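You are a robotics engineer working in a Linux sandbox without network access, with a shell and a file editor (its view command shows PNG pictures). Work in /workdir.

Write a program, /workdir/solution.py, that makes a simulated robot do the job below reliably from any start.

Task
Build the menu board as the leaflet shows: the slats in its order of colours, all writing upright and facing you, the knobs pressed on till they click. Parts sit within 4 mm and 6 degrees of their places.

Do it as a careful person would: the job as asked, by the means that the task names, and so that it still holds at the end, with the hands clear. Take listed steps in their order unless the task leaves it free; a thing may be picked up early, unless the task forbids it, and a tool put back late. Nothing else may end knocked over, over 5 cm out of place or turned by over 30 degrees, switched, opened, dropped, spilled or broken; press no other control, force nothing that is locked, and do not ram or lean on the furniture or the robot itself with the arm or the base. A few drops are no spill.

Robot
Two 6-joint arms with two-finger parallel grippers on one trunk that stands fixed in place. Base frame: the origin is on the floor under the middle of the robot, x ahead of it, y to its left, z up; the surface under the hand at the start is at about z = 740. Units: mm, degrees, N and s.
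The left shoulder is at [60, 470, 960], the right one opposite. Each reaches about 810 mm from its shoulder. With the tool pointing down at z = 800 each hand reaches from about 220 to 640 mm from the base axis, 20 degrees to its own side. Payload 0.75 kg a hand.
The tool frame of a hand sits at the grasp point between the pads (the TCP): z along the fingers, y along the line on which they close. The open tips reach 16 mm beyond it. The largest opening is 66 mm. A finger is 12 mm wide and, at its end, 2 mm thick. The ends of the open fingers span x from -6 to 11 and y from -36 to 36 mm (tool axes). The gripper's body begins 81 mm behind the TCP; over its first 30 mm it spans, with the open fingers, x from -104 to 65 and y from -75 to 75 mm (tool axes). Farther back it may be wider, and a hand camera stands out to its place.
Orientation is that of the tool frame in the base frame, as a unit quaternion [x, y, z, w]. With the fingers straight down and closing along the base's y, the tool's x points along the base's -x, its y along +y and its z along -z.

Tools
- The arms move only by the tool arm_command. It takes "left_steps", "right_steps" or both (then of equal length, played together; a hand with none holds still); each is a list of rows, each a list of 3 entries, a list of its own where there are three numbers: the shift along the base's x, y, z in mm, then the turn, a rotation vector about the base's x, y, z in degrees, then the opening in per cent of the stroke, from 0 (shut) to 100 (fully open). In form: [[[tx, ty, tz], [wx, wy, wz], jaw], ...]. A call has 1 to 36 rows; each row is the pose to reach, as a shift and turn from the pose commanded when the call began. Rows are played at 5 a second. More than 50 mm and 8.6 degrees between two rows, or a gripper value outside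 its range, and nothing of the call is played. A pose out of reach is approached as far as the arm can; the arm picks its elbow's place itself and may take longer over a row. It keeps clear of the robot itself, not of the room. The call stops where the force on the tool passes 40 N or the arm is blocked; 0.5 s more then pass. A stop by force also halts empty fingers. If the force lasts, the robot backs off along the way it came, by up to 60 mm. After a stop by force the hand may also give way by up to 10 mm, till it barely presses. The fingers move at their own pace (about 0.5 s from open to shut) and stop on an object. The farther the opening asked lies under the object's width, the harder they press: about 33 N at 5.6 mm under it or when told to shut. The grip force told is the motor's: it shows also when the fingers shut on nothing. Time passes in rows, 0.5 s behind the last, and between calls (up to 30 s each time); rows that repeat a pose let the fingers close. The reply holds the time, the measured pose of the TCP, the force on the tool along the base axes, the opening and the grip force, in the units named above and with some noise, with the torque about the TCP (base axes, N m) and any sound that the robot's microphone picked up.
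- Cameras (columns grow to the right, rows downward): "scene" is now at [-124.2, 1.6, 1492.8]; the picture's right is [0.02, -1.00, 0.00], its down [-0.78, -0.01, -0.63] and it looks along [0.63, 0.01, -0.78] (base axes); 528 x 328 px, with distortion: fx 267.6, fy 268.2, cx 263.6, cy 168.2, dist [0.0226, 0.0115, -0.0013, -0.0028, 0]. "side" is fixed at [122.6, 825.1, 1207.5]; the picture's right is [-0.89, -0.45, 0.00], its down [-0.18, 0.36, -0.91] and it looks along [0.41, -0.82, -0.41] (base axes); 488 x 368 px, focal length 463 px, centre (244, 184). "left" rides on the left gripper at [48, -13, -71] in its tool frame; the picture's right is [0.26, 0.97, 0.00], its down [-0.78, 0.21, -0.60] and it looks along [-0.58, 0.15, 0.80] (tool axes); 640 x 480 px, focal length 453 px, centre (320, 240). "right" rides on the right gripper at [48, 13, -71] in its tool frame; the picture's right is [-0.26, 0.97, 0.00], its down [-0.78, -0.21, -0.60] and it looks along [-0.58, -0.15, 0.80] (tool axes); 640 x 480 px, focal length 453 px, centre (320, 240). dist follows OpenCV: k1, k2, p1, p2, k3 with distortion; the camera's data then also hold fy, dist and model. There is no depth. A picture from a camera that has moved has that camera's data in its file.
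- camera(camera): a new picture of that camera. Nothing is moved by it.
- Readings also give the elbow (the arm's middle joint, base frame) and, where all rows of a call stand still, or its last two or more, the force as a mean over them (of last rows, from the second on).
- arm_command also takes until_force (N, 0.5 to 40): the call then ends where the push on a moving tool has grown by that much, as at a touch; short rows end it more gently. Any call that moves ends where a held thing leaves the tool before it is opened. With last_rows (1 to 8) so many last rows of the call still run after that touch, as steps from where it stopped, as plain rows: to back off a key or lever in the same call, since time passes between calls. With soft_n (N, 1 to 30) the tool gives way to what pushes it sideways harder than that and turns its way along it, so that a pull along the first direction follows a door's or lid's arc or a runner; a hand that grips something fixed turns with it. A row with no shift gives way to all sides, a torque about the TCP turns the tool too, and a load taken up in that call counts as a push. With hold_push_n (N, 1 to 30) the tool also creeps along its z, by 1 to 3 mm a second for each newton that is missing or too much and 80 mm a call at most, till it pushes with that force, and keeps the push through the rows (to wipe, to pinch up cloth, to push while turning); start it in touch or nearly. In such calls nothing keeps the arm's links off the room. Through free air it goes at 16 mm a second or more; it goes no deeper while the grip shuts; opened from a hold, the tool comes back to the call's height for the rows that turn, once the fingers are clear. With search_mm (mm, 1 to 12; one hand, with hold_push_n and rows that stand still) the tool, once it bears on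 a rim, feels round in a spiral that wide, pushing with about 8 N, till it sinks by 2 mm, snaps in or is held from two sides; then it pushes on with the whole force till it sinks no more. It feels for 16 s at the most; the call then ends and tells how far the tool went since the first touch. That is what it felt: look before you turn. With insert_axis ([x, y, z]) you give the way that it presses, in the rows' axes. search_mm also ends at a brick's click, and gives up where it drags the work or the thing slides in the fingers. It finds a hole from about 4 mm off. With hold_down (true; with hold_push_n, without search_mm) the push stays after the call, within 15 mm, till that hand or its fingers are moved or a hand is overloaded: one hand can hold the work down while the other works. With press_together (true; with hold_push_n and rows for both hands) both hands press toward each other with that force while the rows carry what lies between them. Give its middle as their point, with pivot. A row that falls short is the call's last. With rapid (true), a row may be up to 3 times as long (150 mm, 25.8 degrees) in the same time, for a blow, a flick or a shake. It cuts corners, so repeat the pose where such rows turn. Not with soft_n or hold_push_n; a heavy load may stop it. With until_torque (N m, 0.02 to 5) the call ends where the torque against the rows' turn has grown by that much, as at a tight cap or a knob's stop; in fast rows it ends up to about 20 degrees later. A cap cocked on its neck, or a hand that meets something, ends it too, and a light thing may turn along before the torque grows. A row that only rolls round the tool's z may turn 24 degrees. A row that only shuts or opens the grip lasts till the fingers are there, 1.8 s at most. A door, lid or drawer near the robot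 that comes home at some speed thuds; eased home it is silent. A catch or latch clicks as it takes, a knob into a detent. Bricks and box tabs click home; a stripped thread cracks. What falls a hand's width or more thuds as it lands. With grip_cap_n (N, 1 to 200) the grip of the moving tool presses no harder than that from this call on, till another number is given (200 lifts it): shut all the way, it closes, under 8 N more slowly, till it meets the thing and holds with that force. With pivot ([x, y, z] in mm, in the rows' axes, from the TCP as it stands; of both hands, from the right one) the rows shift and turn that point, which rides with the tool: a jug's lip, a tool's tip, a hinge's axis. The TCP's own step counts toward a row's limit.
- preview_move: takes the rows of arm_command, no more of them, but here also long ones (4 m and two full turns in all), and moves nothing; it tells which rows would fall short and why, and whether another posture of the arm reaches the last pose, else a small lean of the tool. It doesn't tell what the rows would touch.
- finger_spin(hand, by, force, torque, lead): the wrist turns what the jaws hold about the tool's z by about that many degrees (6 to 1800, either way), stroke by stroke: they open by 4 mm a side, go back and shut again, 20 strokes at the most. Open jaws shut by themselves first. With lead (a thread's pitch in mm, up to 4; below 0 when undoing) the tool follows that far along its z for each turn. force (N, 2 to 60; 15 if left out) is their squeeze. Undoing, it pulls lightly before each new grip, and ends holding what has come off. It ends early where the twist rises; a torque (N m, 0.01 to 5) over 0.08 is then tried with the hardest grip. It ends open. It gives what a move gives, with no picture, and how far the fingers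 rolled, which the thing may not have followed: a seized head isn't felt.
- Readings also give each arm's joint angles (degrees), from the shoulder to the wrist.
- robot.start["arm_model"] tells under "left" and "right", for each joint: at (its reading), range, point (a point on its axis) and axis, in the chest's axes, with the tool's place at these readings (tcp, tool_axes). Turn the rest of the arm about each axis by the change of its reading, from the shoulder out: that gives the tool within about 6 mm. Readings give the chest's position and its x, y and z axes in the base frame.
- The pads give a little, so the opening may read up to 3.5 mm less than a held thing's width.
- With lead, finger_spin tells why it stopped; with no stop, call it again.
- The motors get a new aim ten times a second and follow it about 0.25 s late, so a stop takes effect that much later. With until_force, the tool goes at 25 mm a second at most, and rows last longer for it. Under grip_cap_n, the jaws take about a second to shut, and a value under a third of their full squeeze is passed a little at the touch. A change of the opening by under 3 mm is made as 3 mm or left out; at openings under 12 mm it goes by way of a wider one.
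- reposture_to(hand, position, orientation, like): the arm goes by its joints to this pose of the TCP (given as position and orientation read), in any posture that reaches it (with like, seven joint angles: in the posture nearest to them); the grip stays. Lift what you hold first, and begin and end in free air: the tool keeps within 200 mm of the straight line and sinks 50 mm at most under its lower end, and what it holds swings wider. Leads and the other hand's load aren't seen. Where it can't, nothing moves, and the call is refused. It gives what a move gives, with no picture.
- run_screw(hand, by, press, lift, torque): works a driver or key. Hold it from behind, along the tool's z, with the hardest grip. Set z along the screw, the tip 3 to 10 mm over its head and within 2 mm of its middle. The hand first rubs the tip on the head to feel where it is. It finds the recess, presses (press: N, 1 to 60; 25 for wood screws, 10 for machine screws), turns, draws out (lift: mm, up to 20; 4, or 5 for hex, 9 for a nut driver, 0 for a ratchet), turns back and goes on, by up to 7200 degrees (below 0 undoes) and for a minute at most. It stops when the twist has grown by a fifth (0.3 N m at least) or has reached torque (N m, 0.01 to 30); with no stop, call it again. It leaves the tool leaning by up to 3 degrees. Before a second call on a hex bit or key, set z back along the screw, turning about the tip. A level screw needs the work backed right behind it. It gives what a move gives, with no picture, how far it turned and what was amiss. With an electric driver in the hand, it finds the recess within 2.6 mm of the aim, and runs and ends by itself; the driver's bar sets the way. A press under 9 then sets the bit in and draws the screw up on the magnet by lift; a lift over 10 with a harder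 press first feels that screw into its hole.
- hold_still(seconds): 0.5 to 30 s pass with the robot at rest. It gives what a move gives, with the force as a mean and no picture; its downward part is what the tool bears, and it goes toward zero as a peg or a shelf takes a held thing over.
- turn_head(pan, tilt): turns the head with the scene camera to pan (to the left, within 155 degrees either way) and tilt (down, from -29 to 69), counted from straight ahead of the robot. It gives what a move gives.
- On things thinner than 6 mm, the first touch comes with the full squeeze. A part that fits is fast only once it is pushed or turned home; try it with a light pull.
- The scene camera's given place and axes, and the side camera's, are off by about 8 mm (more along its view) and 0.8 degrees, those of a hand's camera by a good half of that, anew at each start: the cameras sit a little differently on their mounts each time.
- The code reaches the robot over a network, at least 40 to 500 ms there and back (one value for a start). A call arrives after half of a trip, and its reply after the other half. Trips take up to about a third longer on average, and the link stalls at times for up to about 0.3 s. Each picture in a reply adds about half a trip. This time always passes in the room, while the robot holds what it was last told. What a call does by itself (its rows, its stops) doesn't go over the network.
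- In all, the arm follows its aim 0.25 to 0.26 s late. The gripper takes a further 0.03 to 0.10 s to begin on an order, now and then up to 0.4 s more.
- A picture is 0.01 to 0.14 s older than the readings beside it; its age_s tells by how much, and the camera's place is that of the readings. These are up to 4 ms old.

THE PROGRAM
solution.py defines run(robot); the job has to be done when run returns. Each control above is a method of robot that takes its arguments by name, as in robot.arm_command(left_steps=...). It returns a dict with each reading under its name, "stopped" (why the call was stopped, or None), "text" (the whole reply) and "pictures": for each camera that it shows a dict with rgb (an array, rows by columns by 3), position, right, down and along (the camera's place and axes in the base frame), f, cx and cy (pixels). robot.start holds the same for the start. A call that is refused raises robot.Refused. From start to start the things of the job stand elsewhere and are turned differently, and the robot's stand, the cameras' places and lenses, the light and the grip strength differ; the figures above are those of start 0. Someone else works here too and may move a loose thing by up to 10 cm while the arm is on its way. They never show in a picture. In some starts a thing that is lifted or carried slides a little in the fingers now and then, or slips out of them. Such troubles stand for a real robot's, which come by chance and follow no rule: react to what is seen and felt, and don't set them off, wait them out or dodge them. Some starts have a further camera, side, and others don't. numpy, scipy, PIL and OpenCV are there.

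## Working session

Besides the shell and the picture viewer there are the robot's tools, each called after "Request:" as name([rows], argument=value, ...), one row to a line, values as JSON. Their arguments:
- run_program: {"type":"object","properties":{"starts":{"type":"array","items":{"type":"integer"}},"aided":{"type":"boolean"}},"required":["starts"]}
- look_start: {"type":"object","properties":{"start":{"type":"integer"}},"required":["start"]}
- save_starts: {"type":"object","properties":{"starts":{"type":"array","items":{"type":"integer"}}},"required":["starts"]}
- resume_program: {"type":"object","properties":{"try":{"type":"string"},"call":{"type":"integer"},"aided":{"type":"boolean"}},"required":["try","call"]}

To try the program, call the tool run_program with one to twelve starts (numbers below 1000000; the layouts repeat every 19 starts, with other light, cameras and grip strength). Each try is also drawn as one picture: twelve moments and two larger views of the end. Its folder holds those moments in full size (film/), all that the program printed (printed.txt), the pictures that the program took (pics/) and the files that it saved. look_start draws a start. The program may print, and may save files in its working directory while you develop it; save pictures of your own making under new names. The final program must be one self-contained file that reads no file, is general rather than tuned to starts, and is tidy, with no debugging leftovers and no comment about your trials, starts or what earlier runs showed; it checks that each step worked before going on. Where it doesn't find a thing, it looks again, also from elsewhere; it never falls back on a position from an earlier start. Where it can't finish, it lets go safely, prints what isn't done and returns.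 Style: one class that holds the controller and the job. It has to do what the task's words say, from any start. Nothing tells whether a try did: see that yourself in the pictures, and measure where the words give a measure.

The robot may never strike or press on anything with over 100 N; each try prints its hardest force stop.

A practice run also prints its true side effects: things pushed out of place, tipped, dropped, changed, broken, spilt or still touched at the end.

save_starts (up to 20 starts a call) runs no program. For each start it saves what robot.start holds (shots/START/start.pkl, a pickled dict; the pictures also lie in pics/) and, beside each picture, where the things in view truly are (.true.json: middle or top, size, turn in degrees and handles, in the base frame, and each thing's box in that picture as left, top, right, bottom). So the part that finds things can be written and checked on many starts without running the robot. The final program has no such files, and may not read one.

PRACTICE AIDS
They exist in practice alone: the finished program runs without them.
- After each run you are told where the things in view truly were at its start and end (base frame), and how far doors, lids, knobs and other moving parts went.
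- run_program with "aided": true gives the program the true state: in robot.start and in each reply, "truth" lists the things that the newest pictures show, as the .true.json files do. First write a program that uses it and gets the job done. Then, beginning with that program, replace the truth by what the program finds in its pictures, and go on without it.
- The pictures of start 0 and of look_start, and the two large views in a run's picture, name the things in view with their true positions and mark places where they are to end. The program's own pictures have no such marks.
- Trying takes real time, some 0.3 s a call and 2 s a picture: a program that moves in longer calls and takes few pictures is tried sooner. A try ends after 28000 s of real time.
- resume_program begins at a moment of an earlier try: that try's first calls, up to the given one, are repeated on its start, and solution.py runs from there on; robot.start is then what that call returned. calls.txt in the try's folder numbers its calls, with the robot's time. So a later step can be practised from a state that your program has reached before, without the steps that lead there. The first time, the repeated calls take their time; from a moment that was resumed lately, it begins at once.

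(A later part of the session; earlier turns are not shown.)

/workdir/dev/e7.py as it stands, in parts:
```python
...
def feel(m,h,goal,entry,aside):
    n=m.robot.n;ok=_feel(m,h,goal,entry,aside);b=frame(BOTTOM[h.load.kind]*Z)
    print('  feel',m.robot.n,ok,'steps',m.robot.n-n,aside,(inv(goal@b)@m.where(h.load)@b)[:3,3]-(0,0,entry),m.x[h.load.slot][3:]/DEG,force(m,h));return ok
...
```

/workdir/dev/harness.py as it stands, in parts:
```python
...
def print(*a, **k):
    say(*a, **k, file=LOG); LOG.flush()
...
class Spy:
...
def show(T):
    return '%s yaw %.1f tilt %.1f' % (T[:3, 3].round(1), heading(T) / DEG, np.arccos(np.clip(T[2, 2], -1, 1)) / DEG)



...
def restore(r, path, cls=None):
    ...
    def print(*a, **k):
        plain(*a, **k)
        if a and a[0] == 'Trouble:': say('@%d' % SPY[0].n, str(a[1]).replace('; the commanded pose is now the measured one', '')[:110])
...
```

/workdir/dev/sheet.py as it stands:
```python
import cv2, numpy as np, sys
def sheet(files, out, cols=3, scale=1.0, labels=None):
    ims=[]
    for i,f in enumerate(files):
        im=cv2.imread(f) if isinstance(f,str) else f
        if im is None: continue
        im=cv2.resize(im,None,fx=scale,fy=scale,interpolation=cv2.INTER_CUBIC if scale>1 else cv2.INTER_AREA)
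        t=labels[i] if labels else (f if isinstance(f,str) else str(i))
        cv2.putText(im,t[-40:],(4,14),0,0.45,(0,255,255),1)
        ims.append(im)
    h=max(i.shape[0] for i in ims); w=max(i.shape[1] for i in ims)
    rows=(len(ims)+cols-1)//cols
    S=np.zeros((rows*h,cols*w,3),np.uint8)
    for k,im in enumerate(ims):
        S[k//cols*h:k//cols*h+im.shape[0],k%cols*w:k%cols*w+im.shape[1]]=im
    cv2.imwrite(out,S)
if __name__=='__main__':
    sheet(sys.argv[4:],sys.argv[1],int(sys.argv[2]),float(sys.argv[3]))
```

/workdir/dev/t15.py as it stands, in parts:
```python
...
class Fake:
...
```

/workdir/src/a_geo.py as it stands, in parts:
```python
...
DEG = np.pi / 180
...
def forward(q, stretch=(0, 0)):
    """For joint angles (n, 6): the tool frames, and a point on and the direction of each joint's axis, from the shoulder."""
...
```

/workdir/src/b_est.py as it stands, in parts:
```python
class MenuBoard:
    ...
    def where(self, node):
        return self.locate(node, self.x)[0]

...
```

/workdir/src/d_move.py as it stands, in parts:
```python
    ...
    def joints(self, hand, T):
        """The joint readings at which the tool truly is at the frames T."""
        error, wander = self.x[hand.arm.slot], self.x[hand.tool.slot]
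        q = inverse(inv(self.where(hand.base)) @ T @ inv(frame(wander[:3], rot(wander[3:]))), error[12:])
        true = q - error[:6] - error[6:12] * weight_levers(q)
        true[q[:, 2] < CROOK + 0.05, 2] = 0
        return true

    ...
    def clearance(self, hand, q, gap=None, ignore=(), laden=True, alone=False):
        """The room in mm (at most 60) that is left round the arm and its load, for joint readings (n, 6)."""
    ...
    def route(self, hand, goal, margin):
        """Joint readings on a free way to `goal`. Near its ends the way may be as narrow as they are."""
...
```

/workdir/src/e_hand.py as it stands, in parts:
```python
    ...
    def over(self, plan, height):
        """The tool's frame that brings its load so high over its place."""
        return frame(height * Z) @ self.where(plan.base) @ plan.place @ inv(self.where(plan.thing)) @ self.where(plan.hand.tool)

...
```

Request:
run_program(starts=[29,30,31,32,33,34,35,36], aided=true)

```text
start 29: the program ran to its end; ended at 1480 s after 746 calls; force stops 1, the hardest at 49 N; side effects: menu knob1 is still touched; picture: runs/029_start29/film.png
truly, at the start (base frame, mm): menu board foot middle [540.0, -105.0, 755.0], turned -180.0 degrees; grooved post middle [405.0, -319.0, 839.0], turned -92.0 degrees; grooved post middle [485.0, -323.0, 839.0], turned -92.0 degrees; grooved post middle [565.0, -326.0, 839.0], turned -92.0 degrees; dish slat middle [597.0, 310.0, 761.0], turned -99.0 degrees; dish slat middle [478.0, 329.0, 761.0], turned -99.0 degrees; dish slat middle [656.0, 300.0, 761.0], turned -99.0 degrees; dish slat middle [538.0, 319.0, 761.0], turned -99.0 degrees; price slat middle [464.0, -210.0, 761.0], turned -91.0 degrees; price slat middle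 [584.0, -211.0, 761.0], turned -91.0 degrees; price slat middle [404.0, -209.0, 761.0], turned -91.0 degrees; price slat middle [524.0, -210.0, 761.0], turned -91.0 degrees; top rail middle [528.0, 134.0, 753.0], turned 159.0 degrees; post knob middle [639.0, -233.0, 753.0], turned 158.0 degrees; post knob middle [310.0, -369.0, 753.0], turned 33.0 degrees; post knob middle [312.0, -196.0, 753.0], turned 65.0 degrees
truly, at the end (base frame, mm): menu board foot middle [370.0, 10.0, 755.0], turned -90.0 degrees; grooved post middle [370.0, 135.0, 843.0], turned -90.0 degrees; grooved post middle [370.0, -35.0, 843.0], turned -90.0 degrees; grooved post middle [370.0, -114.0, 843.0], turned -90.0 degrees; dish slat middle [370.0, 51.0, 786.0], turned -90.0 degrees; dish slat middle [370.0, 50.0, 818.0], turned -90.0 degrees; dish slat middle [370.0, 51.0, 849.0], turned -90.0 degrees; dish slat middle [370.0, 50.0, 881.0], turned -90.0 degrees; price slat middle [371.0, -73.0, 786.0], turned -90.0 degrees; price slat middle [370.0, -74.0, 818.0], turned -89.0 degrees; price slat middle [370.0, -73.0, 849.0], turned -90.0 degrees; price slat middle [370.0, -73.0, 881.0], turned -90.0 degrees; top rail middle [370.0, 11.0, 912.0], turned -90.0 degrees; post knob middle [639.0, -233.0, 753.0], turned 158.0 degrees; post knob middle [319.0, -469.0, 1078.0], turned 113.0 degrees; post knob middle [317.0, -194.0, 753.0], turned 66.0 degrees
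@628 the foot isn't where it was
@636 the right arm was stopped: stopped in row 20 (right hand): the force on the tool passed its limit at 49 N (the
@645 the foot isn't where it was
@678 the foot isn't where it was
@688 the foot isn't where it was
@699 the foot isn't where it was
@733 the foot isn't where it was
@743 the foot isn't where it was
END fitted 12 pressed [] calls 745

start 30: the program crashed; ended at 216 s after 104 calls; force stops 0; side effects: none; picture: runs/029_start30/film.png
truly, at the start (base frame, mm): menu board foot middle [455.0, 41.0, 755.0], turned -83.0 degrees; grooved post middle [273.0, -311.0, 839.0], turned -118.0 degrees; grooved post middle [344.0, -348.0, 839.0], turned -118.0 degrees; grooved post middle [415.0, -385.0, 839.0], turned -118.0 degrees; dish slat middle [364.0, 296.0, 761.0], turned -94.0 degrees; dish slat middle [245.0, 305.0, 761.0], turned -94.0 degrees; dish slat middle [424.0, 292.0, 761.0], turned -94.0 degrees; dish slat middle [305.0, 300.0, 761.0], turned -94.0 degrees; price slat middle [423.0, -208.0, 761.0], turned -86.0 degrees; price slat middle [542.0, -199.0, 761.0], turned -86.0 degrees; price slat middle [363.0, -213.0, 761.0], turned -86.0 degrees; price slat middle [483.0, -204.0, 761.0], turned -86.0 degrees; top rail middle [296.0, 17.0, 753.0], turned 90.0 degrees; post knob middle [286.0, -225.0, 753.0], turned -89.0 degrees; post knob middle [221.0, -68.0, 753.0], turned 93.0 degrees; post knob middle [356.0, -77.0, 753.0], turned -38.0 degrees
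truly, at the end (base frame, mm): menu board foot middle [444.0, 17.0, 755.0], turned -91.0 degrees; grooved post middle [272.0, -310.0, 839.0], turned -118.0 degrees; grooved post middle [343.0, -347.0, 839.0], turned -118.0 degrees; grooved post middle [445.0, 141.0, 843.0], turned -90.0 degrees; dish slat middle [364.0, 296.0, 761.0], turned -94.0 degrees; dish slat middle [245.0, 305.0, 761.0], turned -94.0 degrees; dish slat middle [424.0, 292.0, 761.0], turned -94.0 degrees; dish slat middle [305.0, 300.0, 761.0], turned -94.0 degrees; price slat middle [423.0, -208.0, 761.0], turned -86.0 degrees; price slat middle [542.0, -199.0, 761.0], turned -86.0 degrees; price slat middle [363.0, -213.0, 761.0], turned -86.0 degrees; price slat middle [483.0, -204.0, 761.0], turned -86.0 degrees; top rail middle [296.0, 17.0, 753.0], turned 90.0 degrees; post knob middle [286.0, -225.0, 753.0], turned -89.0 degrees; post knob middle [221.0, -68.0, 753.0], turned 93.0 degrees; post knob middle [356.0, -77.0, 753.0], turned -38.0 degrees
@99 the right arm can't reach
Traceback (most recent call last):
  File "solution.py", line 1713, in run
    instrument();m=MenuBoard(Spy(robot));m.build();report(m)
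                                         ~~~~~~~^^
  File "solution.py", line 1540, in build
    if not self.advance():
           ~~~~~~~~~~~~^^
  File "solution.py", line 1669, in <lambda>
    old = getattr(MenuBoard, name); setattr(MenuBoard, name, lambda m, *a, **k: f(old, m, *a, **k))
                                                                                ~^^^^^^^^^^^^^^^^^
  File "solution.py", line 1701, in _
    checkpoint(m, '%04d' % m.robot.n); return old(m)
                                              ~~~^^^
  File "solution.py", line 1490, in advance
    elif move := None if self.fitted else self.next_move():
                                          ~~~~~~~~~~~~~~^^
  File "solution.py", line 1464, in next_move
    stuck = self.rehearse(way[-1].pose)
  File "solution.py", line 1429, in rehearse
    thing = plan.thing if plan else next(thing for thing in things if thing.parent is not self.foot)
                                    ~~~~^^^^^^^^^^^^^^^^^^^^^^^^^^^^^^^^^^^^^^^^^^^^^^^^^^^^^^^^^^^^
StopIteration

start 31: the program ran to its end; ended at 1222 s after 778 calls; force stops 0; side effects: none; picture: runs/029_start31/film.png
truly, at the start (base frame, mm): menu board foot middle [523.0, -32.0, 755.0], turned 77.0 degrees; grooved post middle [433.0, -418.0, 839.0], turned -87.0 degrees; grooved post middle [513.0, -413.0, 839.0], turned -87.0 degrees; grooved post middle [593.0, -408.0, 839.0], turned -87.0 degrees; dish slat middle [403.0, 265.0, 761.0], turned -65.0 degrees; dish slat middle [294.0, 215.0, 761.0], turned -65.0 degrees; dish slat middle [457.0, 291.0, 761.0], turned -65.0 degrees; dish slat middle [348.0, 240.0, 761.0], turned -65.0 degrees; price slat middle [408.0, -303.0, 761.0], turned -99.0 degrees;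 price slat middle [527.0, -320.0, 761.0], turned -99.0 degrees; price slat middle [349.0, -294.0, 761.0], turned -99.0 degrees; price slat middle [467.0, -311.0, 761.0], turned -99.0 degrees; top rail middle [302.0, -48.0, 753.0], turned -116.0 degrees; post knob middle [286.0, -406.0, 753.0], turned -127.0 degrees; post knob middle [273.0, -455.0, 753.0], turned 111.0 degrees; post knob middle [252.0, -342.0, 753.0], turned -110.0 degrees
truly, at the end (base frame, mm): menu board foot middle [386.0, -29.0, 755.0], turned -91.0 degrees; grooved post middle [389.0, 95.0, 843.0], turned -91.0 degrees; grooved post middle [385.0, -74.0, 843.0], turned -91.0 degrees; grooved post middle [383.0, -153.0, 843.0], turned -91.0 degrees; dish slat middle [386.0, 9.0, 786.0], turned -91.0 degrees; dish slat middle [387.0, 9.0, 818.0], turned -91.0 degrees; dish slat middle [387.0, 11.0, 849.0], turned -91.0 degrees; dish slat middle [387.0, 10.0, 881.0], turned -91.0 degrees; price slat middle [385.0, -114.0, 786.0], turned -91.0 degrees; price slat middle [384.0, -114.0, 818.0], turned -91.0 degrees; price slat middle [384.0, -114.0, 849.0], turned -91.0 degrees; price slat middle [384.0, -114.0, 881.0], turned -91.0 degrees; top rail middle [387.0, -30.0, 912.0], turned -91.0 degrees; post knob middle [389.0, 95.0, 938.0], turned 12.0 degrees; post knob middle [383.0, -153.0, 938.0], turned 115.0 degrees; post knob middle [385.0, -74.0, 938.0], turned 31.0 degrees
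@306 the price isn't where it was
END fitted 15 pressed [True, True, True] calls 777

start 32: the program ran to its end; ended at 3011 s after 1521 calls; force stops 0; side effects: none; picture: runs/029_start32/film.png
truly, at the start (base frame, mm): menu board foot middle [496.0, 82.0, 755.0], turned -141.0 degrees; grooved post middle [349.0, -331.0, 839.0], turned -87.0 degrees; grooved post middle [429.0, -327.0, 839.0], turned -87.0 degrees; grooved post middle [509.0, -323.0, 839.0], turned -87.0 degrees; dish slat middle [399.0, 356.0, 761.0], turned -73.0 degrees; dish slat middle [284.0, 321.0, 761.0], turned -73.0 degrees; dish slat middle [456.0, 374.0, 761.0], turned -73.0 degrees; dish slat middle [342.0, 338.0, 761.0], turned -73.0 degrees; price slat middle [434.0, -148.0, 761.0], turned -82.0 degrees; price slat middle [553.0, -131.0, 761.0], turned -82.0 degrees; price slat middle [375.0, -156.0, 761.0], turned -82.0 degrees; price slat middle [494.0, -139.0, 761.0], turned -82.0 degrees; top rail middle [307.0, 58.0, 753.0], turned 89.0 degrees; post knob middle [250.0, -7.0, 753.0], turned 163.0 degrees; post knob middle [257.0, 70.0, 753.0], turned 140.0 degrees; post knob middle [459.0, -447.0, 753.0], turned -38.0 degrees
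truly, at the end (base frame, mm): menu board foot middle [381.0, 58.0, 755.0], turned -90.0 degrees; grooved post middle [381.0, 13.0, 843.0], turned -90.0 degrees; grooved post middle [381.0, 182.0, 843.0], turned -90.0 degrees; grooved post middle [382.0, -66.0, 843.0], turned -90.0 degrees; dish slat middle [381.0, 98.0, 786.0], turned -90.0 degrees; dish slat middle [381.0, 96.0, 818.0], turned -90.0 degrees; dish slat middle [381.0, 96.0, 849.0], turned -90.0 degrees; dish slat middle [381.0, 96.0, 881.0], turned -90.0 degrees; price slat middle [381.0, -26.0, 786.0], turned -90.0 degrees; price slat middle [381.0, -26.0, 818.0], turned -90.0 degrees; price slat middle [381.0, -27.0, 849.0], turned -89.0 degrees; price slat middle [382.0, -27.0, 881.0], turned -89.0 degrees; top rail middle [381.0, 59.0, 912.0], turned -90.0 degrees; post knob middle [250.0, -7.0, 753.0], turned 163.0 degrees; post knob middle [248.0, 76.0, 751.0], turned 90.0 degrees; post knob middle [459.0, -447.0, 753.0], turned -38.0 degrees
@722 the knob doesn't go in
@879 the knob doesn't go in
@1036 the knob doesn't go in
@1062 the knob isn't where it was put
@1177 not found: knob
@1289 not found: knob
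@1406 not found: knob
@1519 not found: knob
END fitted 12 pressed [] calls 1520

start 33: the program ran to its end; ended at 1164 s after 639 calls; force stops 0; side effects: none; picture: runs/029_start33/film.png
truly, at the start (base frame, mm): menu board foot middle [442.0, -4.0, 755.0], turned -95.0 degrees; grooved post middle [274.0, -356.0, 839.0], turned -88.0 degrees; grooved post middle [354.0, -352.0, 839.0], turned -88.0 degrees; grooved post middle [434.0, -349.0, 839.0], turned -88.0 degrees; dish slat middle [378.0, 276.0, 761.0], turned -73.0 degrees; dish slat middle [263.0, 241.0, 761.0], turned -73.0 degrees; dish slat middle [435.0, 293.0, 761.0], turned -73.0 degrees; dish slat middle [320.0, 258.0, 761.0], turned -73.0 degrees; price slat middle [380.0, -242.0, 761.0], turned -82.0 degrees; price slat middle [499.0, -226.0, 761.0], turned -82.0 degrees; price slat middle [321.0, -250.0, 761.0], turned -82.0 degrees; price slat middle [440.0, -234.0, 761.0], turned -82.0 degrees; top rail middle [238.0, -58.0, 753.0], turned 80.0 degrees; post knob middle [379.0, -457.0, 753.0], turned -68.0 degrees; post knob middle [345.0, -103.0, 753.0], turned -130.0 degrees; post knob middle [288.0, -486.0, 753.0], turned -34.0 degrees
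truly, at the end (base frame, mm): menu board foot middle [435.0, -4.0, 755.0], turned -90.0 degrees; grooved post middle [434.0, 120.0, 843.0], turned 90.0 degrees; grooved post middle [435.0, -49.0, 843.0], turned 90.0 degrees; grooved post middle [436.0, -128.0, 843.0], turned -89.0 degrees; dish slat middle [435.0, 35.0, 786.0], turned -90.0 degrees; dish slat middle [434.0, 36.0, 818.0], turned -90.0 degrees; dish slat middle [434.0, 35.0, 849.0], turned -90.0 degrees; dish slat middle [434.0, 35.0, 881.0], turned -90.0 degrees; price slat middle [436.0, -88.0, 786.0], turned -89.0 degrees; price slat middle [435.0, -88.0, 818.0], turned -90.0 degrees; price slat middle [435.0, -89.0, 849.0], turned -90.0 degrees; price slat middle [435.0, -89.0, 881.0], turned -89.0 degrees; top rail middle [434.0, -4.0, 912.0], turned -90.0 degrees; post knob middle [435.0, -49.0, 938.0], turned 76.0 degrees; post knob middle [434.0, 120.0, 938.0], turned -125.0 degrees; post knob middle [436.0, -128.0, 938.0], turned 62.0 degrees
END fitted 15 pressed [True, True, True] calls 638

start 34: the program crashed; ended at 6 s after 15 calls; force stops 0; side effects: none; picture: runs/029_start34/film.png
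truly, at the start (base frame, mm): menu board foot middle [379.0, -63.0, 755.0], turned -7.0 degrees; grooved post middle [360.0, -480.0, 839.0], turned -87.0 degrees; grooved post middle [440.0, -477.0, 839.0], turned -87.0 degrees; grooved post middle [520.0, -473.0, 839.0], turned -87.0 degrees; dish slat middle [469.0, 167.0, 761.0], turned -91.0 degrees; dish slat middle [349.0, 169.0, 761.0], turned -91.0 degrees; dish slat middle [529.0, 165.0, 761.0], turned -91.0 degrees; dish slat middle [409.0, 168.0, 761.0], turned -91.0 degrees; price slat middle [437.0, -347.0, 761.0], turned -82.0 degrees; price slat middle [556.0, -329.0, 761.0], turned -82.0 degrees; price slat middle [378.0, -356.0, 761.0], turned -82.0 degrees; price slat middle [496.0, -338.0, 761.0], turned -82.0 degrees; top rail middle [613.0, -117.0, 753.0], turned 100.0 degrees; post knob middle [452.0, -257.0, 753.0], turned -145.0 degrees; post knob middle [325.0, -261.0, 753.0], turned 51.0 degrees; post knob middle [261.0, -477.0, 753.0], turned 155.0 degrees
truly, at the end (base frame, mm): menu board foot middle [379.0, -63.0, 755.0], turned -7.0 degrees; grooved post middle [360.0, -480.0, 839.0], turned -87.0 degrees; grooved post middle [440.0, -477.0, 839.0], turned -87.0 degrees; grooved post middle [520.0, -473.0, 839.0], turned -87.0 degrees; dish slat middle [469.0, 167.0, 761.0], turned -91.0 degrees; dish slat middle [349.0, 169.0, 761.0], turned -91.0 degrees; dish slat middle [529.0, 165.0, 761.0], turned -91.0 degrees; dish slat middle [409.0, 168.0, 761.0], turned -91.0 degrees; price slat middle [437.0, -347.0, 761.0], turned -82.0 degrees; price slat middle [556.0, -329.0, 761.0], turned -82.0 degrees; price slat middle [378.0, -356.0, 761.0], turned -82.0 degrees; price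 slat middle [496.0, -338.0, 761.0], turned -82.0 degrees; top rail middle [613.0, -117.0, 753.0], turned 100.0 degrees; post knob middle [452.0, -257.0, 753.0], turned -145.0 degrees; post knob middle [325.0, -261.0, 753.0], turned 51.0 degrees; post knob middle [261.0, -477.0, 753.0], turned 155.0 degrees
@1 it found no way there; nothing moved
@3 it found no way there; nothing moved
@5 it found no way there; nothing moved
@7 it found no way there; nothing moved
@9 it found no way there; nothing moved
@11 it found no way there; nothing moved
@13 it found no way there; nothing moved
@15 it found no way there; nothing moved
Traceback (most recent call last):
  File "solution.py", line 1713, in run
    instrument();m=MenuBoard(Spy(robot));m.build();report(m)
                                         ~~~~~~~^^
  File "solution.py", line 1548, in build
    self.park(hand)
    ~~~~~~~~~^^^^^^
  File "solution.py", line 1071, in park
    self.travel(hand, PARKED)
    ~~~~~~~~~~~^^^^^^^^^^^^^^
  File "solution.py", line 1047, in travel
    path = self.route(hand, goal, margin)
  File "solution.py", line 961, in route
    raise Failed(f"the {hand.name} arm finds no free way")
<run_path>.Failed: the left arm finds no free way

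start 35: the program ran to its end; ended at 1509 s after 834 calls; force stops 0; side effects: none; picture: runs/029_start35/film.png
truly, at the start (base frame, mm): menu board foot middle [531.0, -3.0, 755.0], turned -83.0 degrees; grooved post middle [360.0, -293.0, 839.0], turned -93.0 degrees; grooved post middle [439.0, -298.0, 839.0], turned -93.0 degrees; grooved post middle [519.0, -302.0, 839.0], turned -93.0 degrees; dish slat middle [503.0, 286.0, 761.0], turned -99.0 degrees; dish slat middle [385.0, 305.0, 761.0], turned -99.0 degrees; dish slat middle [563.0, 277.0, 761.0], turned -99.0 degrees; dish slat middle [444.0, 296.0, 761.0], turned -99.0 degrees; price slat middle [447.0, -215.0, 761.0], turned -90.0 degrees; price slat middle [567.0, -215.0, 761.0], turned -90.0 degrees; price slat middle [387.0, -215.0, 761.0], turned -90.0 degrees; price slat middle [507.0, -215.0, 761.0], turned -90.0 degrees; top rail middle [377.0, 52.0, 753.0], turned 69.0 degrees; post knob middle [288.0, -306.0, 753.0], turned -98.0 degrees; post knob middle [470.0, -398.0, 753.0], turned 42.0 degrees; post knob middle [415.0, -122.0, 753.0], turned 57.0 degrees
truly, at the end (base frame, mm): menu board foot middle [389.0, -1.0, 755.0], turned -91.0 degrees; grooved post middle [389.0, -46.0, 843.0], turned -90.0 degrees; grooved post middle [390.0, 123.0, 843.0], turned -91.0 degrees; grooved post middle [388.0, -124.0, 843.0], turned -91.0 degrees; dish slat middle [389.0, 39.0, 786.0], turned -91.0 degrees; dish slat middle [389.0, 38.0, 818.0], turned -91.0 degrees; dish slat middle [389.0, 39.0, 849.0], turned -91.0 degrees; dish slat middle [389.0, 39.0, 881.0], turned -91.0 degrees; price slat middle [388.0, -84.0, 786.0], turned -91.0 degrees; price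 slat middle [389.0, -85.0, 818.0], turned -90.0 degrees; price slat middle [388.0, -85.0, 849.0], turned -90.0 degrees; price slat middle [389.0, -85.0, 881.0], turned -91.0 degrees; top rail middle [390.0, -1.0, 912.0], turned -91.0 degrees; post knob middle [388.0, -124.0, 938.0], turned -95.0 degrees; post knob middle [390.0, 123.0, 938.0], turned 3.0 degrees; post knob middle [389.0, -45.0, 938.0], turned 60.0 degrees
END fitted 15 pressed [True, True, True] calls 833

start 36: the program ran to its end; ended at 1442 s after 779 calls; force stops 0; side effects: none; picture: runs/029_start36/film.png
truly, at the start (base frame, mm): menu board foot middle [524.0, 3.0, 755.0], turned 91.0 degrees; grooved post middle [341.0, -306.0, 839.0], turned -100.0 degrees; grooved post middle [420.0, -320.0, 839.0], turned -100.0 degrees; grooved post middle [499.0, -333.0, 839.0], turned -100.0 degrees; dish slat middle [460.0, 301.0, 761.0], turned -112.0 degrees; dish slat middle [349.0, 347.0, 761.0], turned -112.0 degrees; dish slat middle [515.0, 278.0, 761.0], turned -112.0 degrees; dish slat middle [404.0, 324.0, 761.0], turned -112.0 degrees; price slat middle [379.0, -216.0, 761.0], turned -87.0 degrees; price slat middle [499.0, -210.0, 761.0], turned -87.0 degrees; price slat middle [319.0, -218.0, 761.0], turned -87.0 degrees; price slat middle [439.0, -213.0, 761.0], turned -87.0 degrees; top rail middle [317.0, 28.0, 753.0], turned 91.0 degrees; post knob middle [553.0, -443.0, 753.0], turned -2.0 degrees; post knob middle [413.0, -3.0, 753.0], turned 51.0 degrees; post knob middle [412.0, -67.0, 753.0], turned 46.0 degrees
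truly, at the end (base frame, mm): menu board foot middle [320.0, 22.0, 755.0], turned -90.0 degrees; grooved post middle [321.0, -23.0, 843.0], turned -90.0 degrees; grooved post middle [320.0, -102.0, 843.0], turned -91.0 degrees; grooved post middle [321.0, 146.0, 843.0], turned 90.0 degrees; dish slat middle [320.0, 62.0, 786.0], turned -90.0 degrees; dish slat middle [321.0, 61.0, 818.0], turned -90.0 degrees; dish slat middle [321.0, 61.0, 849.0], turned -90.0 degrees; dish slat middle [321.0, 62.0, 881.0], turned -90.0 degrees; price slat middle [320.0, -63.0, 786.0], turned -90.0 degrees; price slat middle [321.0, -63.0, 818.0], turned -90.0 degrees; price slat middle [320.0, -63.0, 849.0], turned -90.0 degrees; price slat middle [320.0, -62.0, 881.0], turned -90.0 degrees; top rail middle [321.0, 22.0, 912.0], turned -90.0 degrees; post knob middle [321.0, -23.0, 938.0], turned 3.0 degrees; post knob middle [320.0, -103.0, 938.0], turned 53.0 degrees; post knob middle [321.0, 146.0, 938.0], turned 49.0 degrees
@162 the post isn't where it was
@174 the post isn't where it was
@192 the post isn't where it was
END fitted 15 pressed [True, True, True] calls 778
```

```bash
cd /workdir; sed -n '/^FIT knob/,$p' runs/029_start29/log.txt | grep -v "   scene" | cut -c1-220 | head -40; grep -n "^6[23][0-9] " runs/029_start29/calls.txt | tr '\n' ';'; ls runs/029_start29/v06[1-4]*
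```

```text
FIT knob call 611 t 1160 right cost 13 low 0 grip [-0.  -4.1 12.6] yaw -90.0 tilt 140.0
    look 628 right !dish rack:31/54
    look 628 right !dish rack:32/54
    look 628 right !dish rack:29/54
   est [381.3 138.9 980.3] yaw -44.7 tilt 1.5 true [374. 129. 980.] yaw 115 tilt 1 | foot [378.2  18.8 755.3] yaw -89.1 tilt 0.2 true [370.  10. 755.] yaw -90 tilt 0
Trouble: the foot isn't where it was
RECOVER call 628
    look 632 scene !dish:0/30 !dish:0/17 !dish:0/17 !dish:9/19 !post:7/15
    look 635 left !dish:8/43 !dish:0/34 !dish:11/41
FIT knob call 635 t 1210 right cost 13 low 0 grip [-0.  -4.1 12.6] yaw -90.0 tilt 140.0
   [636 arm_command] stops so far: 1, the hardest at 49 N | stopped in row 20 (right hand): the force on the tool passed its limit at 49 N (the readings are from after the stop); the commanded pose is now the measured on
   est [ 385.3 -148.8  902.7] yaw -59.4 tilt 57.3 true [ 310. -369.  753.] yaw 33 tilt 0 | foot [378.   19.1 755.3] yaw -89.0 tilt 0.2 true [370.  10. 755.] yaw -90 tilt 0
Trouble: the right arm was stopped: stopped in row 20 (right hand): the force on the tool passed its limit at 49 N (the readings are from after the stop); the commanded pose is now the measured one
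RECOVER call 636
   [637 reposture_to] stops so far: 1, the hardest at 49 N
   [638 arm_command] stops so far: 1, the hardest at 49 N
   [639 reposture_to] stops so far: 1, the hardest at 49 N
   [640 arm_command] stops so far: 1, the hardest at 49 N
   [641 arm_command] stops so far: 1, the hardest at 49 N
    look 642 scene !dish:0/18 !dish:0/17 !dish:3/17 !dish:5/19
FIT knob call 642 t 1229 right cost 13 low 0 grip [-0.  -4.1 12.6] yaw -90.0 tilt 140.0
   [643 arm_command] stops so far: 1, the hardest at 49 N
   [644 hold_still] stops so far: 1, the hardest at 49 N
    look 645 right !dish rack:28/56
    look 645 right !dish rack:28/56
    look 645 right !dish rack:26/56
   est [375.8 145.4 981.9] yaw -44.0 tilt 0.6 true [369. 135. 982.] yaw 116 tilt 2 | foot [378.1  19.1 755.3] yaw -89.0 tilt 0.2 true [370.  10. 755.] yaw -90 tilt 0
Trouble: the foot isn't where it was
RECOVER call 645
   [646 reposture_to] stops so far: 1, the hardest at 49 N
   [647 reposture_to] stops so far: 1, the hardest at 49 N
   [648 arm_command] stops so far: 1, the hardest at 49 N
    look 649 scene !dish:0/18 !dish:0/17 !dish:3/17 !dish:8/19
   [650 arm_command] stops so far: 1, the hardest at 49 N
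   [651 hold_still] stops so far: 1, the hardest at 49 N
    look 652 left !dish:6/25 !dish:5/25
ASIDE knob call 652 t 1256 right cost 13 low 0 grip [-0.  -4.1 12.6] yaw -90.0 tilt 140.0
   [653 arm_command] stops so far: 1, the hardest at 49 N
   [654 hold_still] stops so far: 1, the hardest at 49 N
   [656 arm_command] stops so far: 1, the hardest at 49 N
620:620 1180.8 s arm_command;621:621 1182.1 s arm_command;622:622 1184.0 s arm_command;623:623 1186.2 s arm_command;624:624 1187.6 s hold_still;625:625 1188.0 s camera;626:626 1193.2 s arm_command;627:627 1194.6 s hold_still;628:628 1195.1 s camera;629:629 1197.1 s reposture_to;630:630 1198.4 s reposture_to;631:631 1203.7 s arm_command;632:632 1204.1 s camera;633:633 1208.5 s arm_command;634:634 1210.0 s hold_still;635:635 1210.4 s camera;636:636 1217.8 s arm_command;637:637 1218.9 s reposture_to;638:638 1220.2 s arm_command;639:639 1221.4 s reposture_to;runs/029_start29/v0611.jpg
runs/029_start29/v0616.jpg
runs/029_start29/v0619.jpg
runs/029_start29/v0625.jpg
runs/029_start29/v0628.jpg
runs/029_start29/v0632.jpg
runs/029_start29/v0635.jpg
runs/029_start29/v0642.jpg
runs/029_start29/v0645.jpg
runs/029_start29/v0649.jpg
```

```bash
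cd /workdir && sed -n '/^FIT knob/,$p' runs/029_start32/log.txt | grep -v "   scene" | grep -v "  look" | cut -c1-200 | head -24; ls runs/029_start32/v0[56][0-9]* | tail -42 | xargs -n1 basename | tr '\n' ' '
```

```text
FIT knob call 560 t 981 left cost 0 low 0 grip [-0. -3. 13.] yaw 90.0 tilt 180.0
   UNSEEN 581 knob
   feel 588 True steps 6 [0. 0.] [ 0.3   0.49 -3.57] [2.0, -1.7, 1.3]
   SLID 590 knob [-0.36 -0.02 -2.17] [ -0.03 -29.87  -0.02] gap 20.8
   UNSEEN 593 knob
   feel 605 False steps 8 [0.28 0.78] [-0.09  1.02  5.46] [1.9, -1.5, 11.8]
   UNSEEN 611 knob
   feel 620 False steps 8 [-0.69 -0.61] [ 2.39 -0.6   5.26] [1.6, -1.9, 11.8]
   UNSEEN 623 knob
   UNSEEN 626 knob
   feel 634 False steps 7 [ 0.97 -0.08] [1.97 2.44 5.27] [-0.1, -1.2, 10.9]
   UNSEEN 640 knob
   feel 649 False steps 8 [-0.94  1.01] [-0.91 -0.52  4.72] [0.7, -1.9, 12.5]
   UNSEEN 652 knob
   feel 663 False steps 7 [ 0.54 -1.84] [2.14 1.34 5.54] [1.0, -2.5, 11.5]
   feel 677 False steps 7 [0.13 2.22] [-0.73  1.27  4.94] [0.8, -1.8, 12.3]
   feel 691 False steps 7 [-0.88 -1.92] [2.88 0.18 5.02] [1.7, -1.3, 11.2]
   feel 706 False steps 8 [1.46 0.97] [0.16 2.65 5.21] [0.3, -1.3, 12.4]
   feel 719 False steps 6 [-1.66  0.43] [ 1.34 -0.58  5.16] [2.4, -1.6, 10.3]
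   UNSEEN 722 knob
   est [379.8 179.1 976.8] yaw -90.4 tilt 2.2 true [380. 180. 975.] yaw 140 tilt 34 | foot [381.6  57.1 755.4] yaw -89.5 tilt 0.1 true [381.  58. 755.] yaw -90 tilt 0
Trouble: the knob doesn't go in
RECOVER call 722
FIT knob call 729 t 1203 left cost 0 low 0 grip [-0. -3. 13.] yaw 90.0 tilt 180.0
v0500.jpg v0504.jpg v0519.jpg v0524.jpg v0528.jpg v0531.jpg v0537.jpg v0540.jpg v0543.jpg v0555.jpg v0560.jpg v0566.jpg v0569.jpg v0575.jpg v0578.jpg v0581.jpg v0590.jpg v0593.jpg v0596.jpg v0608.jpg v0611.jpg v0623.jpg v0626.jpg v0637.jpg v0640.jpg v0652.jpg v0655.jpg v0666.jpg v0669.jpg v0680.jpg v0683.jpg v0694.jpg v0697.jpg 
```

```bash
cd /workdir && python3 dev/sheet.py /tmp/a.png 4 0.7 runs/029_start29/v0628.jpg runs/029_start29/v0632.jpg runs/029_start29/v0635.jpg runs/029_start29/v0645.jpg runs/029_start32/v0569.jpg runs/029_start32/v0575.jpg runs/029_start32/v0578.jpg runs/029_start32/v0581.jpg runs/029_start32/v0590.jpg runs/029_start32/v0593.jpg runs/029_start32/v0596.jpg runs/029_start32/v0608.jpg
```

```text
(no output)
```

View /tmp/a.png

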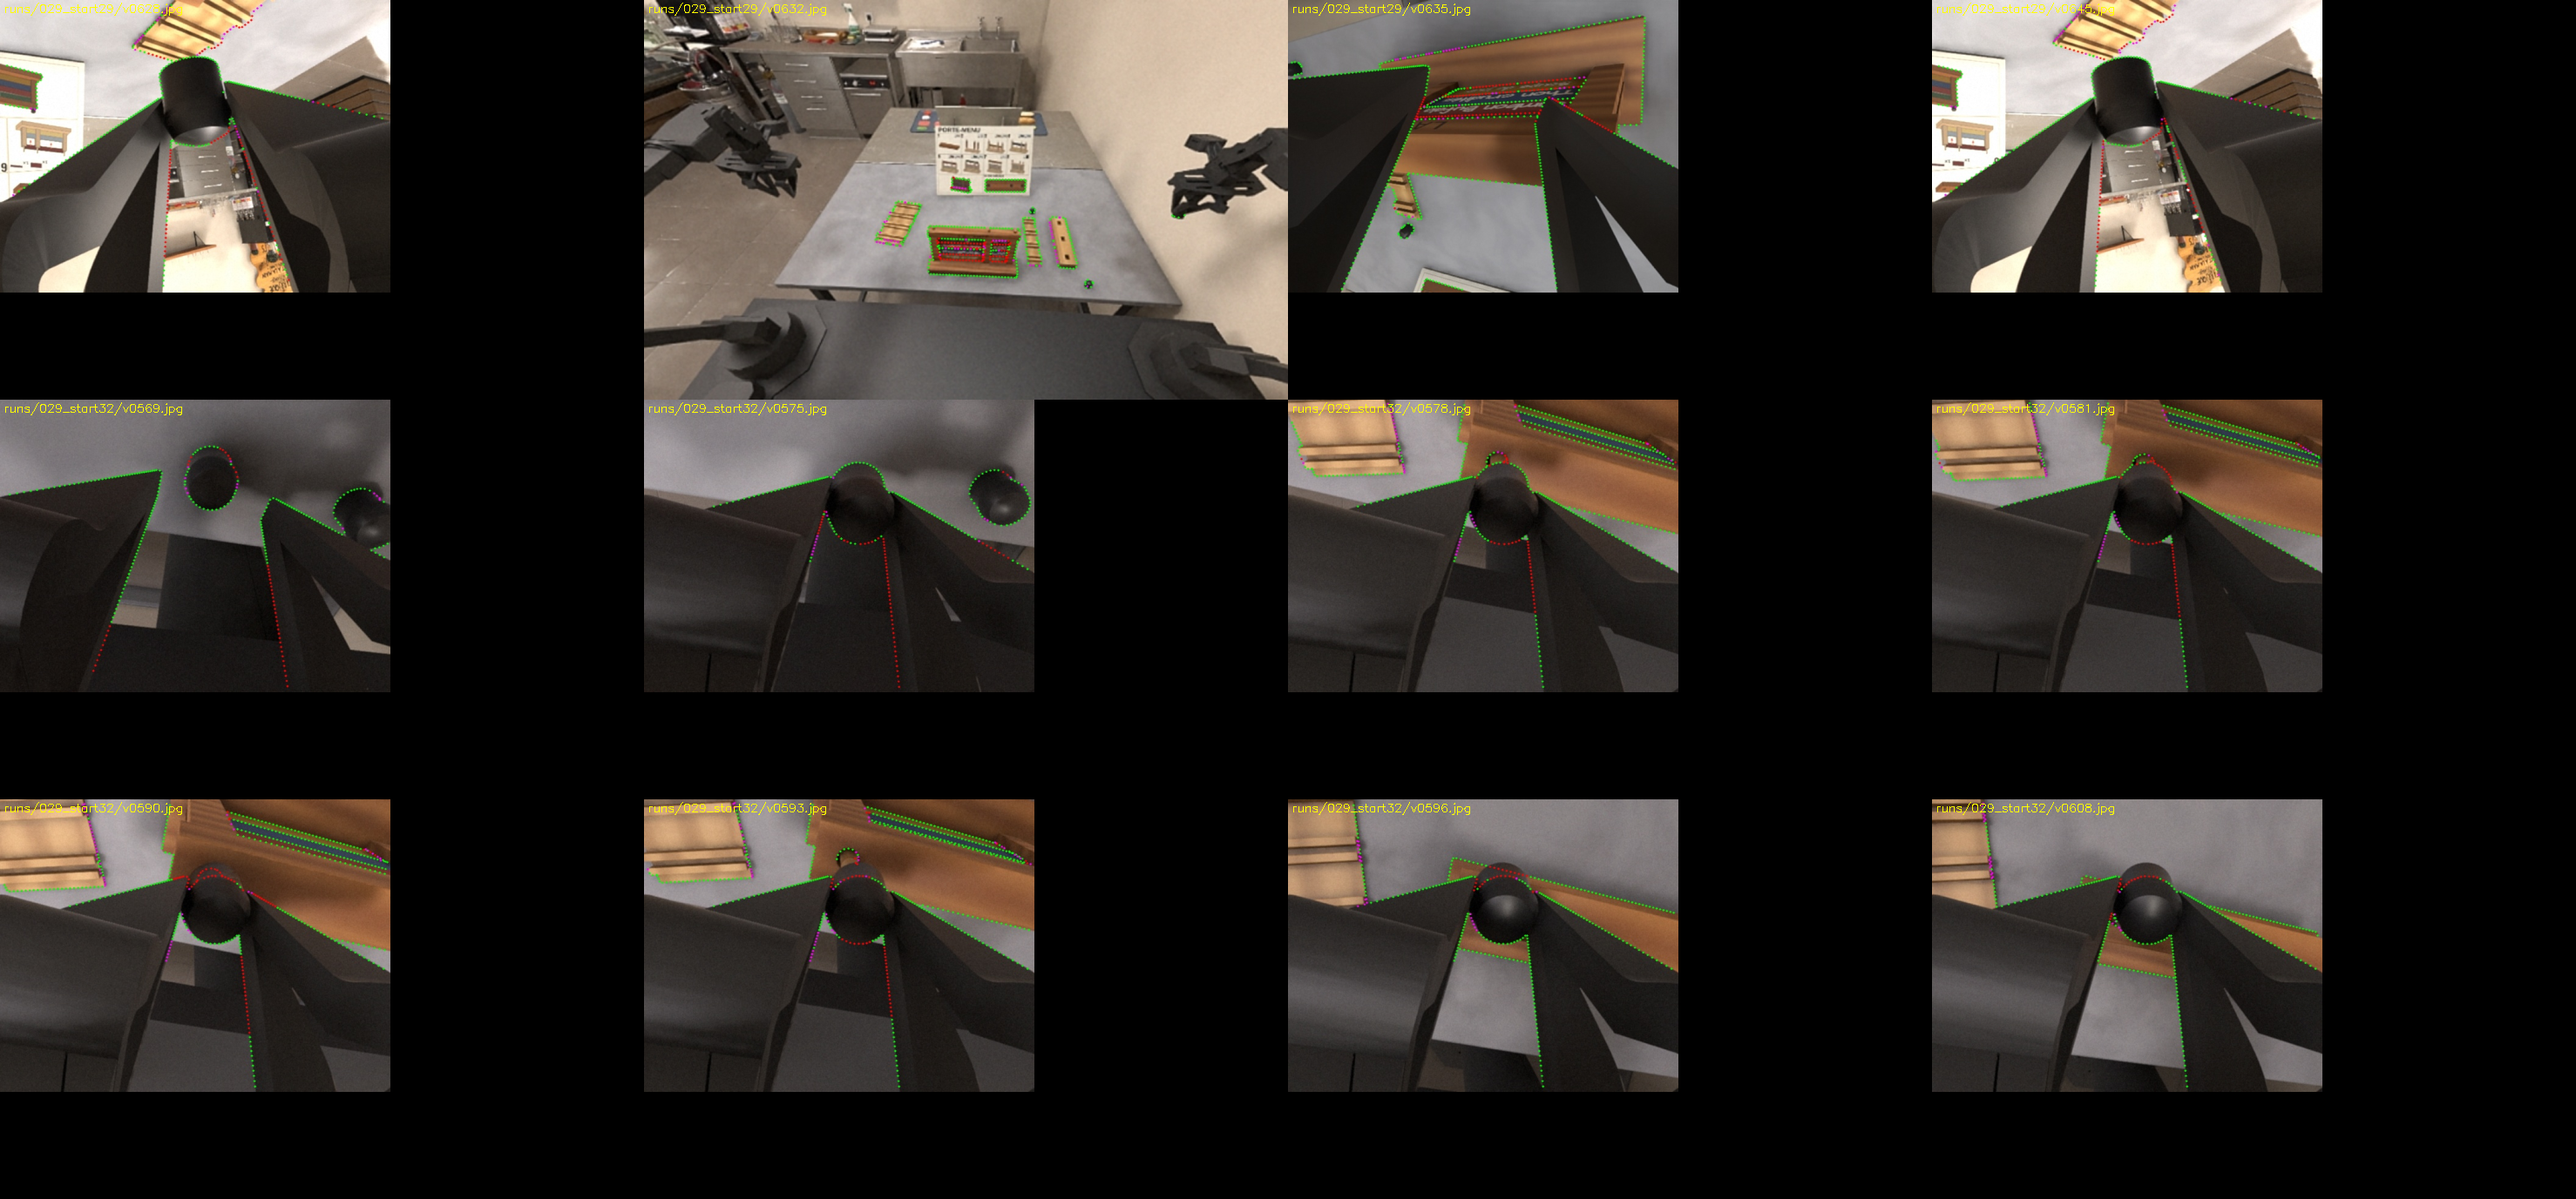

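```bash
cd /workdir && grep -h -E "SLID|UNSEEN" runs/027_start*/log.txt runs/029_start{29,30,31,33,35,36}/log.txt | cut -c1-100 | head -30; echo; grep -c "feel.*False" runs/029_start*/log.txt; tail -8 runs/029_start30/log.txt | cut -c1-200; grep -B6 -A16 "Trouble" runs/029_start31/log.txt | grep -v "  scene" | cut -c1-170; grep -B5 -A1 "Trouble" runs/029_start36/log.txt | cut -c1-170; cat > dev/t28.py <<'E'
exec(open('mock.py').read())
m=restore(Fake(),'029_start29/ck_0635.pkl');h=m.right;p=h.plan
path=m.route(h,m.joints(h,m.over(p,p.top)[None])[0],15);path=path[(len(path)-1)%3::3]
a=m.clearance(h,path);b=m.clearance(h,path,alone=True)
T=h.shoulder@forward(path)[0]
for i,q in enumerate(path): print(i,q/DEG,T[i,:3,3].round(),a[i].round(),b[i].round())
print(m.left.q/DEG, show(m.where(m.left.tool)))
m2=restore(Fake(),'029_start29/ck_0636r.pkl');print(m2.right.q/DEG,m2.clearance(m2.right,m2.right.q[None]),m2.reading['text'][:900])
E
cd dev; python3 t28.py
```

```text
   SLID 173 post [-0.36 -0.07  0.92] [-0.04  4.22 -0.01] gap 22.6
   SLID 438 dish [-0.5  -0.24  1.95] [-0.14 -0.6  -0.01] gap 4.7
   SLID 144 post [-1.21 -0.15 24.59] [0.51 1.28 0.19] gap 22.8
   SLID 357 dish [0.02 0.31 1.56] [-0.94 -0.65  0.09] gap 4.8
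   SLID 89 knob [-3.09  1.17  8.63] [ 0.02 -4.41  0.03] gap 21.2
   SLID 67 rail [0.2  0.01 1.67] [-0.06 -0.09 -0.03] gap 27.3
   SLID 170 post [-1.2   0.02  2.26] [-0.06  0.61  0.07] gap 22.9
   SLID 209 post [-1.22 -0.08 29.55] [0.06 0.25 0.12] gap 22.9
   SLID 365 dish [-0.03 -0.09  1.23] [-0.15 -2.49 -0.16] gap 4.8
   SLID 434 dish [-0.51 -0.19  1.68] [-0.16 -0.99 -0.08] gap 4.8
   UNSEEN 656 knob
   UNSEEN 675 knob
   UNSEEN 801 knob
   UNSEEN 804 knob
   UNSEEN 814 knob
   SLID 68 knob [-0.26  0.01 -1.81] [-0.06  0.48  0.  ] gap 20.0
   SLID 297 post [0.05 0.05 2.52] [-0.05 -0.04  0.16] gap 22.8

runs/029_start29/log.txt:1
runs/029_start30/log.txt:0
runs/029_start31/log.txt:2
runs/029_start32/log.txt:29
runs/029_start33/log.txt:0
runs/029_start34/log.txt:0
runs/029_start35/log.txt:8
runs/029_start36/log.txt:0
   scene dish rack 104.0 182.0
   scene post rack 61.0 73.0
   scene price rack 57.0 80.0
   scene foot 108.0 112.0
   scene rail 80.0 85.0
   scene knob 10.0 10.0
   scene knob 9.0 10.0
   scene knob 6.0 7.0
    look 298 left !post:9/19 !price rack:0/16
   est [389.3   8.4 786.2] yaw -91.5 tilt 0.1 true [386.   9. 786.] yaw -91 tilt 0 | foot [388.2 -31.1 755.1] yaw -91.5 tilt 0.1 true [386. -29. 755.] yaw -91 tilt 0
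FIT price call 301 t 545 right cost 36 low 72 grip [ 3.   0.  20.5] yaw 180.0 tilt 180.0
    look 306 right !price rack:1/122 !price:0/52 !price:0/46 !price:0/40
    look 306 right !price rack:3/124 !price:0/52 !price:0/46 !price:0/40
   est [ 409.3 -305.3  760.8] yaw -98.7 tilt 0.6 true [ 394. -257.  761.] yaw -87 tilt 0 | foot [388.2 -31.1 755.2] yaw -91.5 tilt 0.1 true [386. -29. 755.] yaw -91 tilt 
Trouble: the price isn't where it was
RECOVER call 306
    look 310 scene !dish:16/37 !price rack:16/27
GUESS price rack [0.57 0.3  0.21 0.19] [ 364. -266.] -88
FIT price call 313 t 575 right cost 36 low 72 grip [ 3.   0.  20.5] yaw 180.0 tilt 180.0
   feel 341 True steps 7 [0. 0.] [ 0.04  0.3  -5.44] [1.5, 1.1, 1.0]
    look 343 right !post:10/18
   est [ 386.  -115.5  786.1] yaw -91.5 tilt 0.1 true [ 385. -115.  786.] yaw -91 tilt 0 | foot [388.2 -31.  755.2] yaw -91.5 tilt 0.1 true [386. -29. 755.] yaw -91 tilt 
   drag [322.78  21.99 -87.06] [314.   20.3 755.4] yaw -89.7 tilt 0.4 [2.4, -2.9, -1.9]
   est [315.5  20.1 755. ] yaw -89.6 tilt 0.0 true [320.  22. 755.] yaw -90 tilt 0 | foot [315.5  20.1 755. ] yaw -89.6 tilt 0.0 true [320.  22. 755.] yaw -90 tilt 0
  way 1 [315.46  20.09 -89.56] strokes 0 [] []
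FIT post call 157 t 407 right cost 7 low 0 grip [ 7.6  0.  39.2] yaw 180.0 tilt 150.0
   est [ 417.8 -323.5  838.9] yaw -99.3 tilt 0.3 true [ 420. -320.  839.] yaw -100 tilt 0 | foot [315.5  20.1 755. ] yaw -89.6 tilt 0.0 true [320.  22. 755.] yaw -90 tilt
Trouble: the post isn't where it was
RECOVER call 162
--
   scene knob 6.0 9.0
   scene knob 13.0 13.0
  way 1 [315.58  20.16 -89.67] strokes 0 [] []
FIT post call 170 t 443 right cost 7 low 0 grip [-7.6  0.  39.2] yaw -0.0 tilt 150.0
   est [ 338.7 -310.1  839.2] yaw -99.5 tilt 0.2 true [ 341. -306.  839.] yaw -100 tilt 0 | foot [315.5  20.2 755.1] yaw -89.7 tilt 0.0 true [320.  22. 755.] yaw -90 tilt
Trouble: the post isn't where it was
RECOVER call 174
--
   scene knob 12.0 13.0
    look 188 right !price rack:18/39
  way 1 [315.55  20.08 -89.73] strokes 0 [] []
FIT post call 188 t 495 right cost 8 low 0 grip [-7.6  0.  39.2] yaw -0.0 tilt 150.0
   est [ 418.9 -323.2  839. ] yaw -99.4 tilt 0.2 true [ 420. -320.  839.] yaw -100 tilt 0 | foot [315.6  20.1 755.2] yaw -89.7 tilt 0.1 true [320.  22. 755.] yaw -90 tilt
Trouble: the post isn't where it was
RECOVER call 192
0 [  1.44 -24.08 108.52   0.03  84.74  -0.12] [ 328. -463. 1091.] 60.0 60.0
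1 [  5.15 -21.74 104.63   0.57  83.78  -1.06] [ 347. -442. 1104.] 60.0 60.0
2 [  8.86 -19.4  100.74   1.1   82.81  -2.01] [ 364. -419. 1116.] 60.0 60.0
3 [ 12.57 -17.06  96.85   1.64  81.84  -2.96] [ 379. -393. 1128.] 60.0 60.0
4 [ 16.28 -14.72  92.96   2.18  80.88  -3.91] [ 391. -366. 1140.] 60.0 60.0
5 [ 19.99 -12.38  89.07   2.72  79.91  -4.86] [ 400. -336. 1152.] 60.0 60.0
6 [ 23.7  -10.04  85.18   3.26  78.95  -5.81] [ 407. -306. 1163.] 60.0 60.0
7 [27.41 -7.7  81.29  3.79 77.98 -6.76] [ 411. -274. 1175.] 60.0 60.0
8 [31.12 -5.36 77.41  4.33 77.01 -7.71] [ 412. -241. 1186.] 60.0 60.0
9 [32.76 -0.2  76.74  4.35 78.8  -5.12] [ 417. -223. 1149.] 60.0 60.0
10 [34.41  4.97 76.08  4.36 80.59 -2.53] [ 419. -206. 1111.] 60.0 60.0
11 [36.06 10.13 75.42  4.37 82.38  0.05] [ 417. -191. 1073.] 60.0 60.0
12 [37.7  15.3  74.76  4.39 84.17  2.64] [ 412. -179. 1035.] 60.0 60.0
13 [39.35 20.46 74.1   4.4  85.96  5.23] [ 405. -168.  997.] 54.0 54.0
14 [41.   25.63 73.44  4.42 87.74  7.82] [ 395. -159.  959.] 18.0 18.0
15 [42.65 30.79 72.78  4.43 89.53 10.41] [ 382. -153.  923.] -2.0 -2.0
16 [44.29 35.95 72.12  4.45 91.32 13.  ] [ 367. -149.  887.] -16.0 -16.0
17 [45.94 41.12 71.46  4.46 93.11 15.58] [ 350. -148.  852.] -22.0 -22.0
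18 [48.88 41.81 67.28  1.08 87.85 17.58] [ 366. -114.  854.] -15.0 -15.0
19 [51.81 42.51 63.11 -2.3  82.59 19.58] [380. -76. 862.] -24.0 -24.0
20 [54.75 43.21 58.94 -5.68 77.33 21.57] [390. -37. 876.] -17.0 -17.0
21 [57.69 43.91 54.77 -9.06 72.07 23.57] [396.   4. 894.] -18.0 -18.0
22 [ 60.62  44.6   50.6  -12.44  66.81  25.56] [396.  46. 919.] -36.0 -14.0
23 [ 63.56  45.3   46.43 -15.82  61.55  27.56] [390.  86. 948.] -52.0 3.0
24 [ 66.5   46.    42.25 -19.2   56.29  29.56] [379. 125. 981.] -59.0 30.0
[-39.92  13.5   92.92 -29.87  69.74  -1.87] [342.4 129.3 976.4] yaw 151.7 tilt 152.1
[41.93 34.28 69.89  3.63 93.46 14.05] [-4.52] t: 1217.8
left_position: [335.5, 117.7, 977.8]
left_orientation: [0.238, 0.939, -0.241, -0.056]
left_ft_force: [-0.2, 0.1, -0.4]
left_wrist_torque: [-0.01, -0.03, 0.04]
left_finger_gap: 37.2
left_grasp_force: 0.0
left_joint angles: [39.9, 13.7, 0.0, 92.6, 29.9, 69.8, 1.9]
left_elbow: [159.0, 386.9, 1237.0]
right_position: [385.7, -160.7, 910.6]
right_orientation: [-0.235, 0.959, -0.044, -0.15]
right_ft_force: [4.0, 1.0, 3.8]
right_wrist_torque: [0.13, -0.02, -0.05]
right_finger_gap: 21.3
right_grasp_force: 32.7
right_joint angles: [42.0, 34.4, 0.0, 69.7, 3.6, 93.6, 14.0]
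right_elbow: [222.9, -324.3, 1174.0]
right joints allow a turn about the tool's z of: [160.0, -190.0]
chest position: [0.1, -0.1, 960.0]
chest axes: [[1.0, 0.0, 0.0001], [0.0, 1.0, 0.0], [-0.0001, 0.0, 1.0]]
head pan, tilt: [3.3, 43.9]
stops so far: 1, the hardest at 49 N
stopped in row 20 (right hand): the force on the 
```

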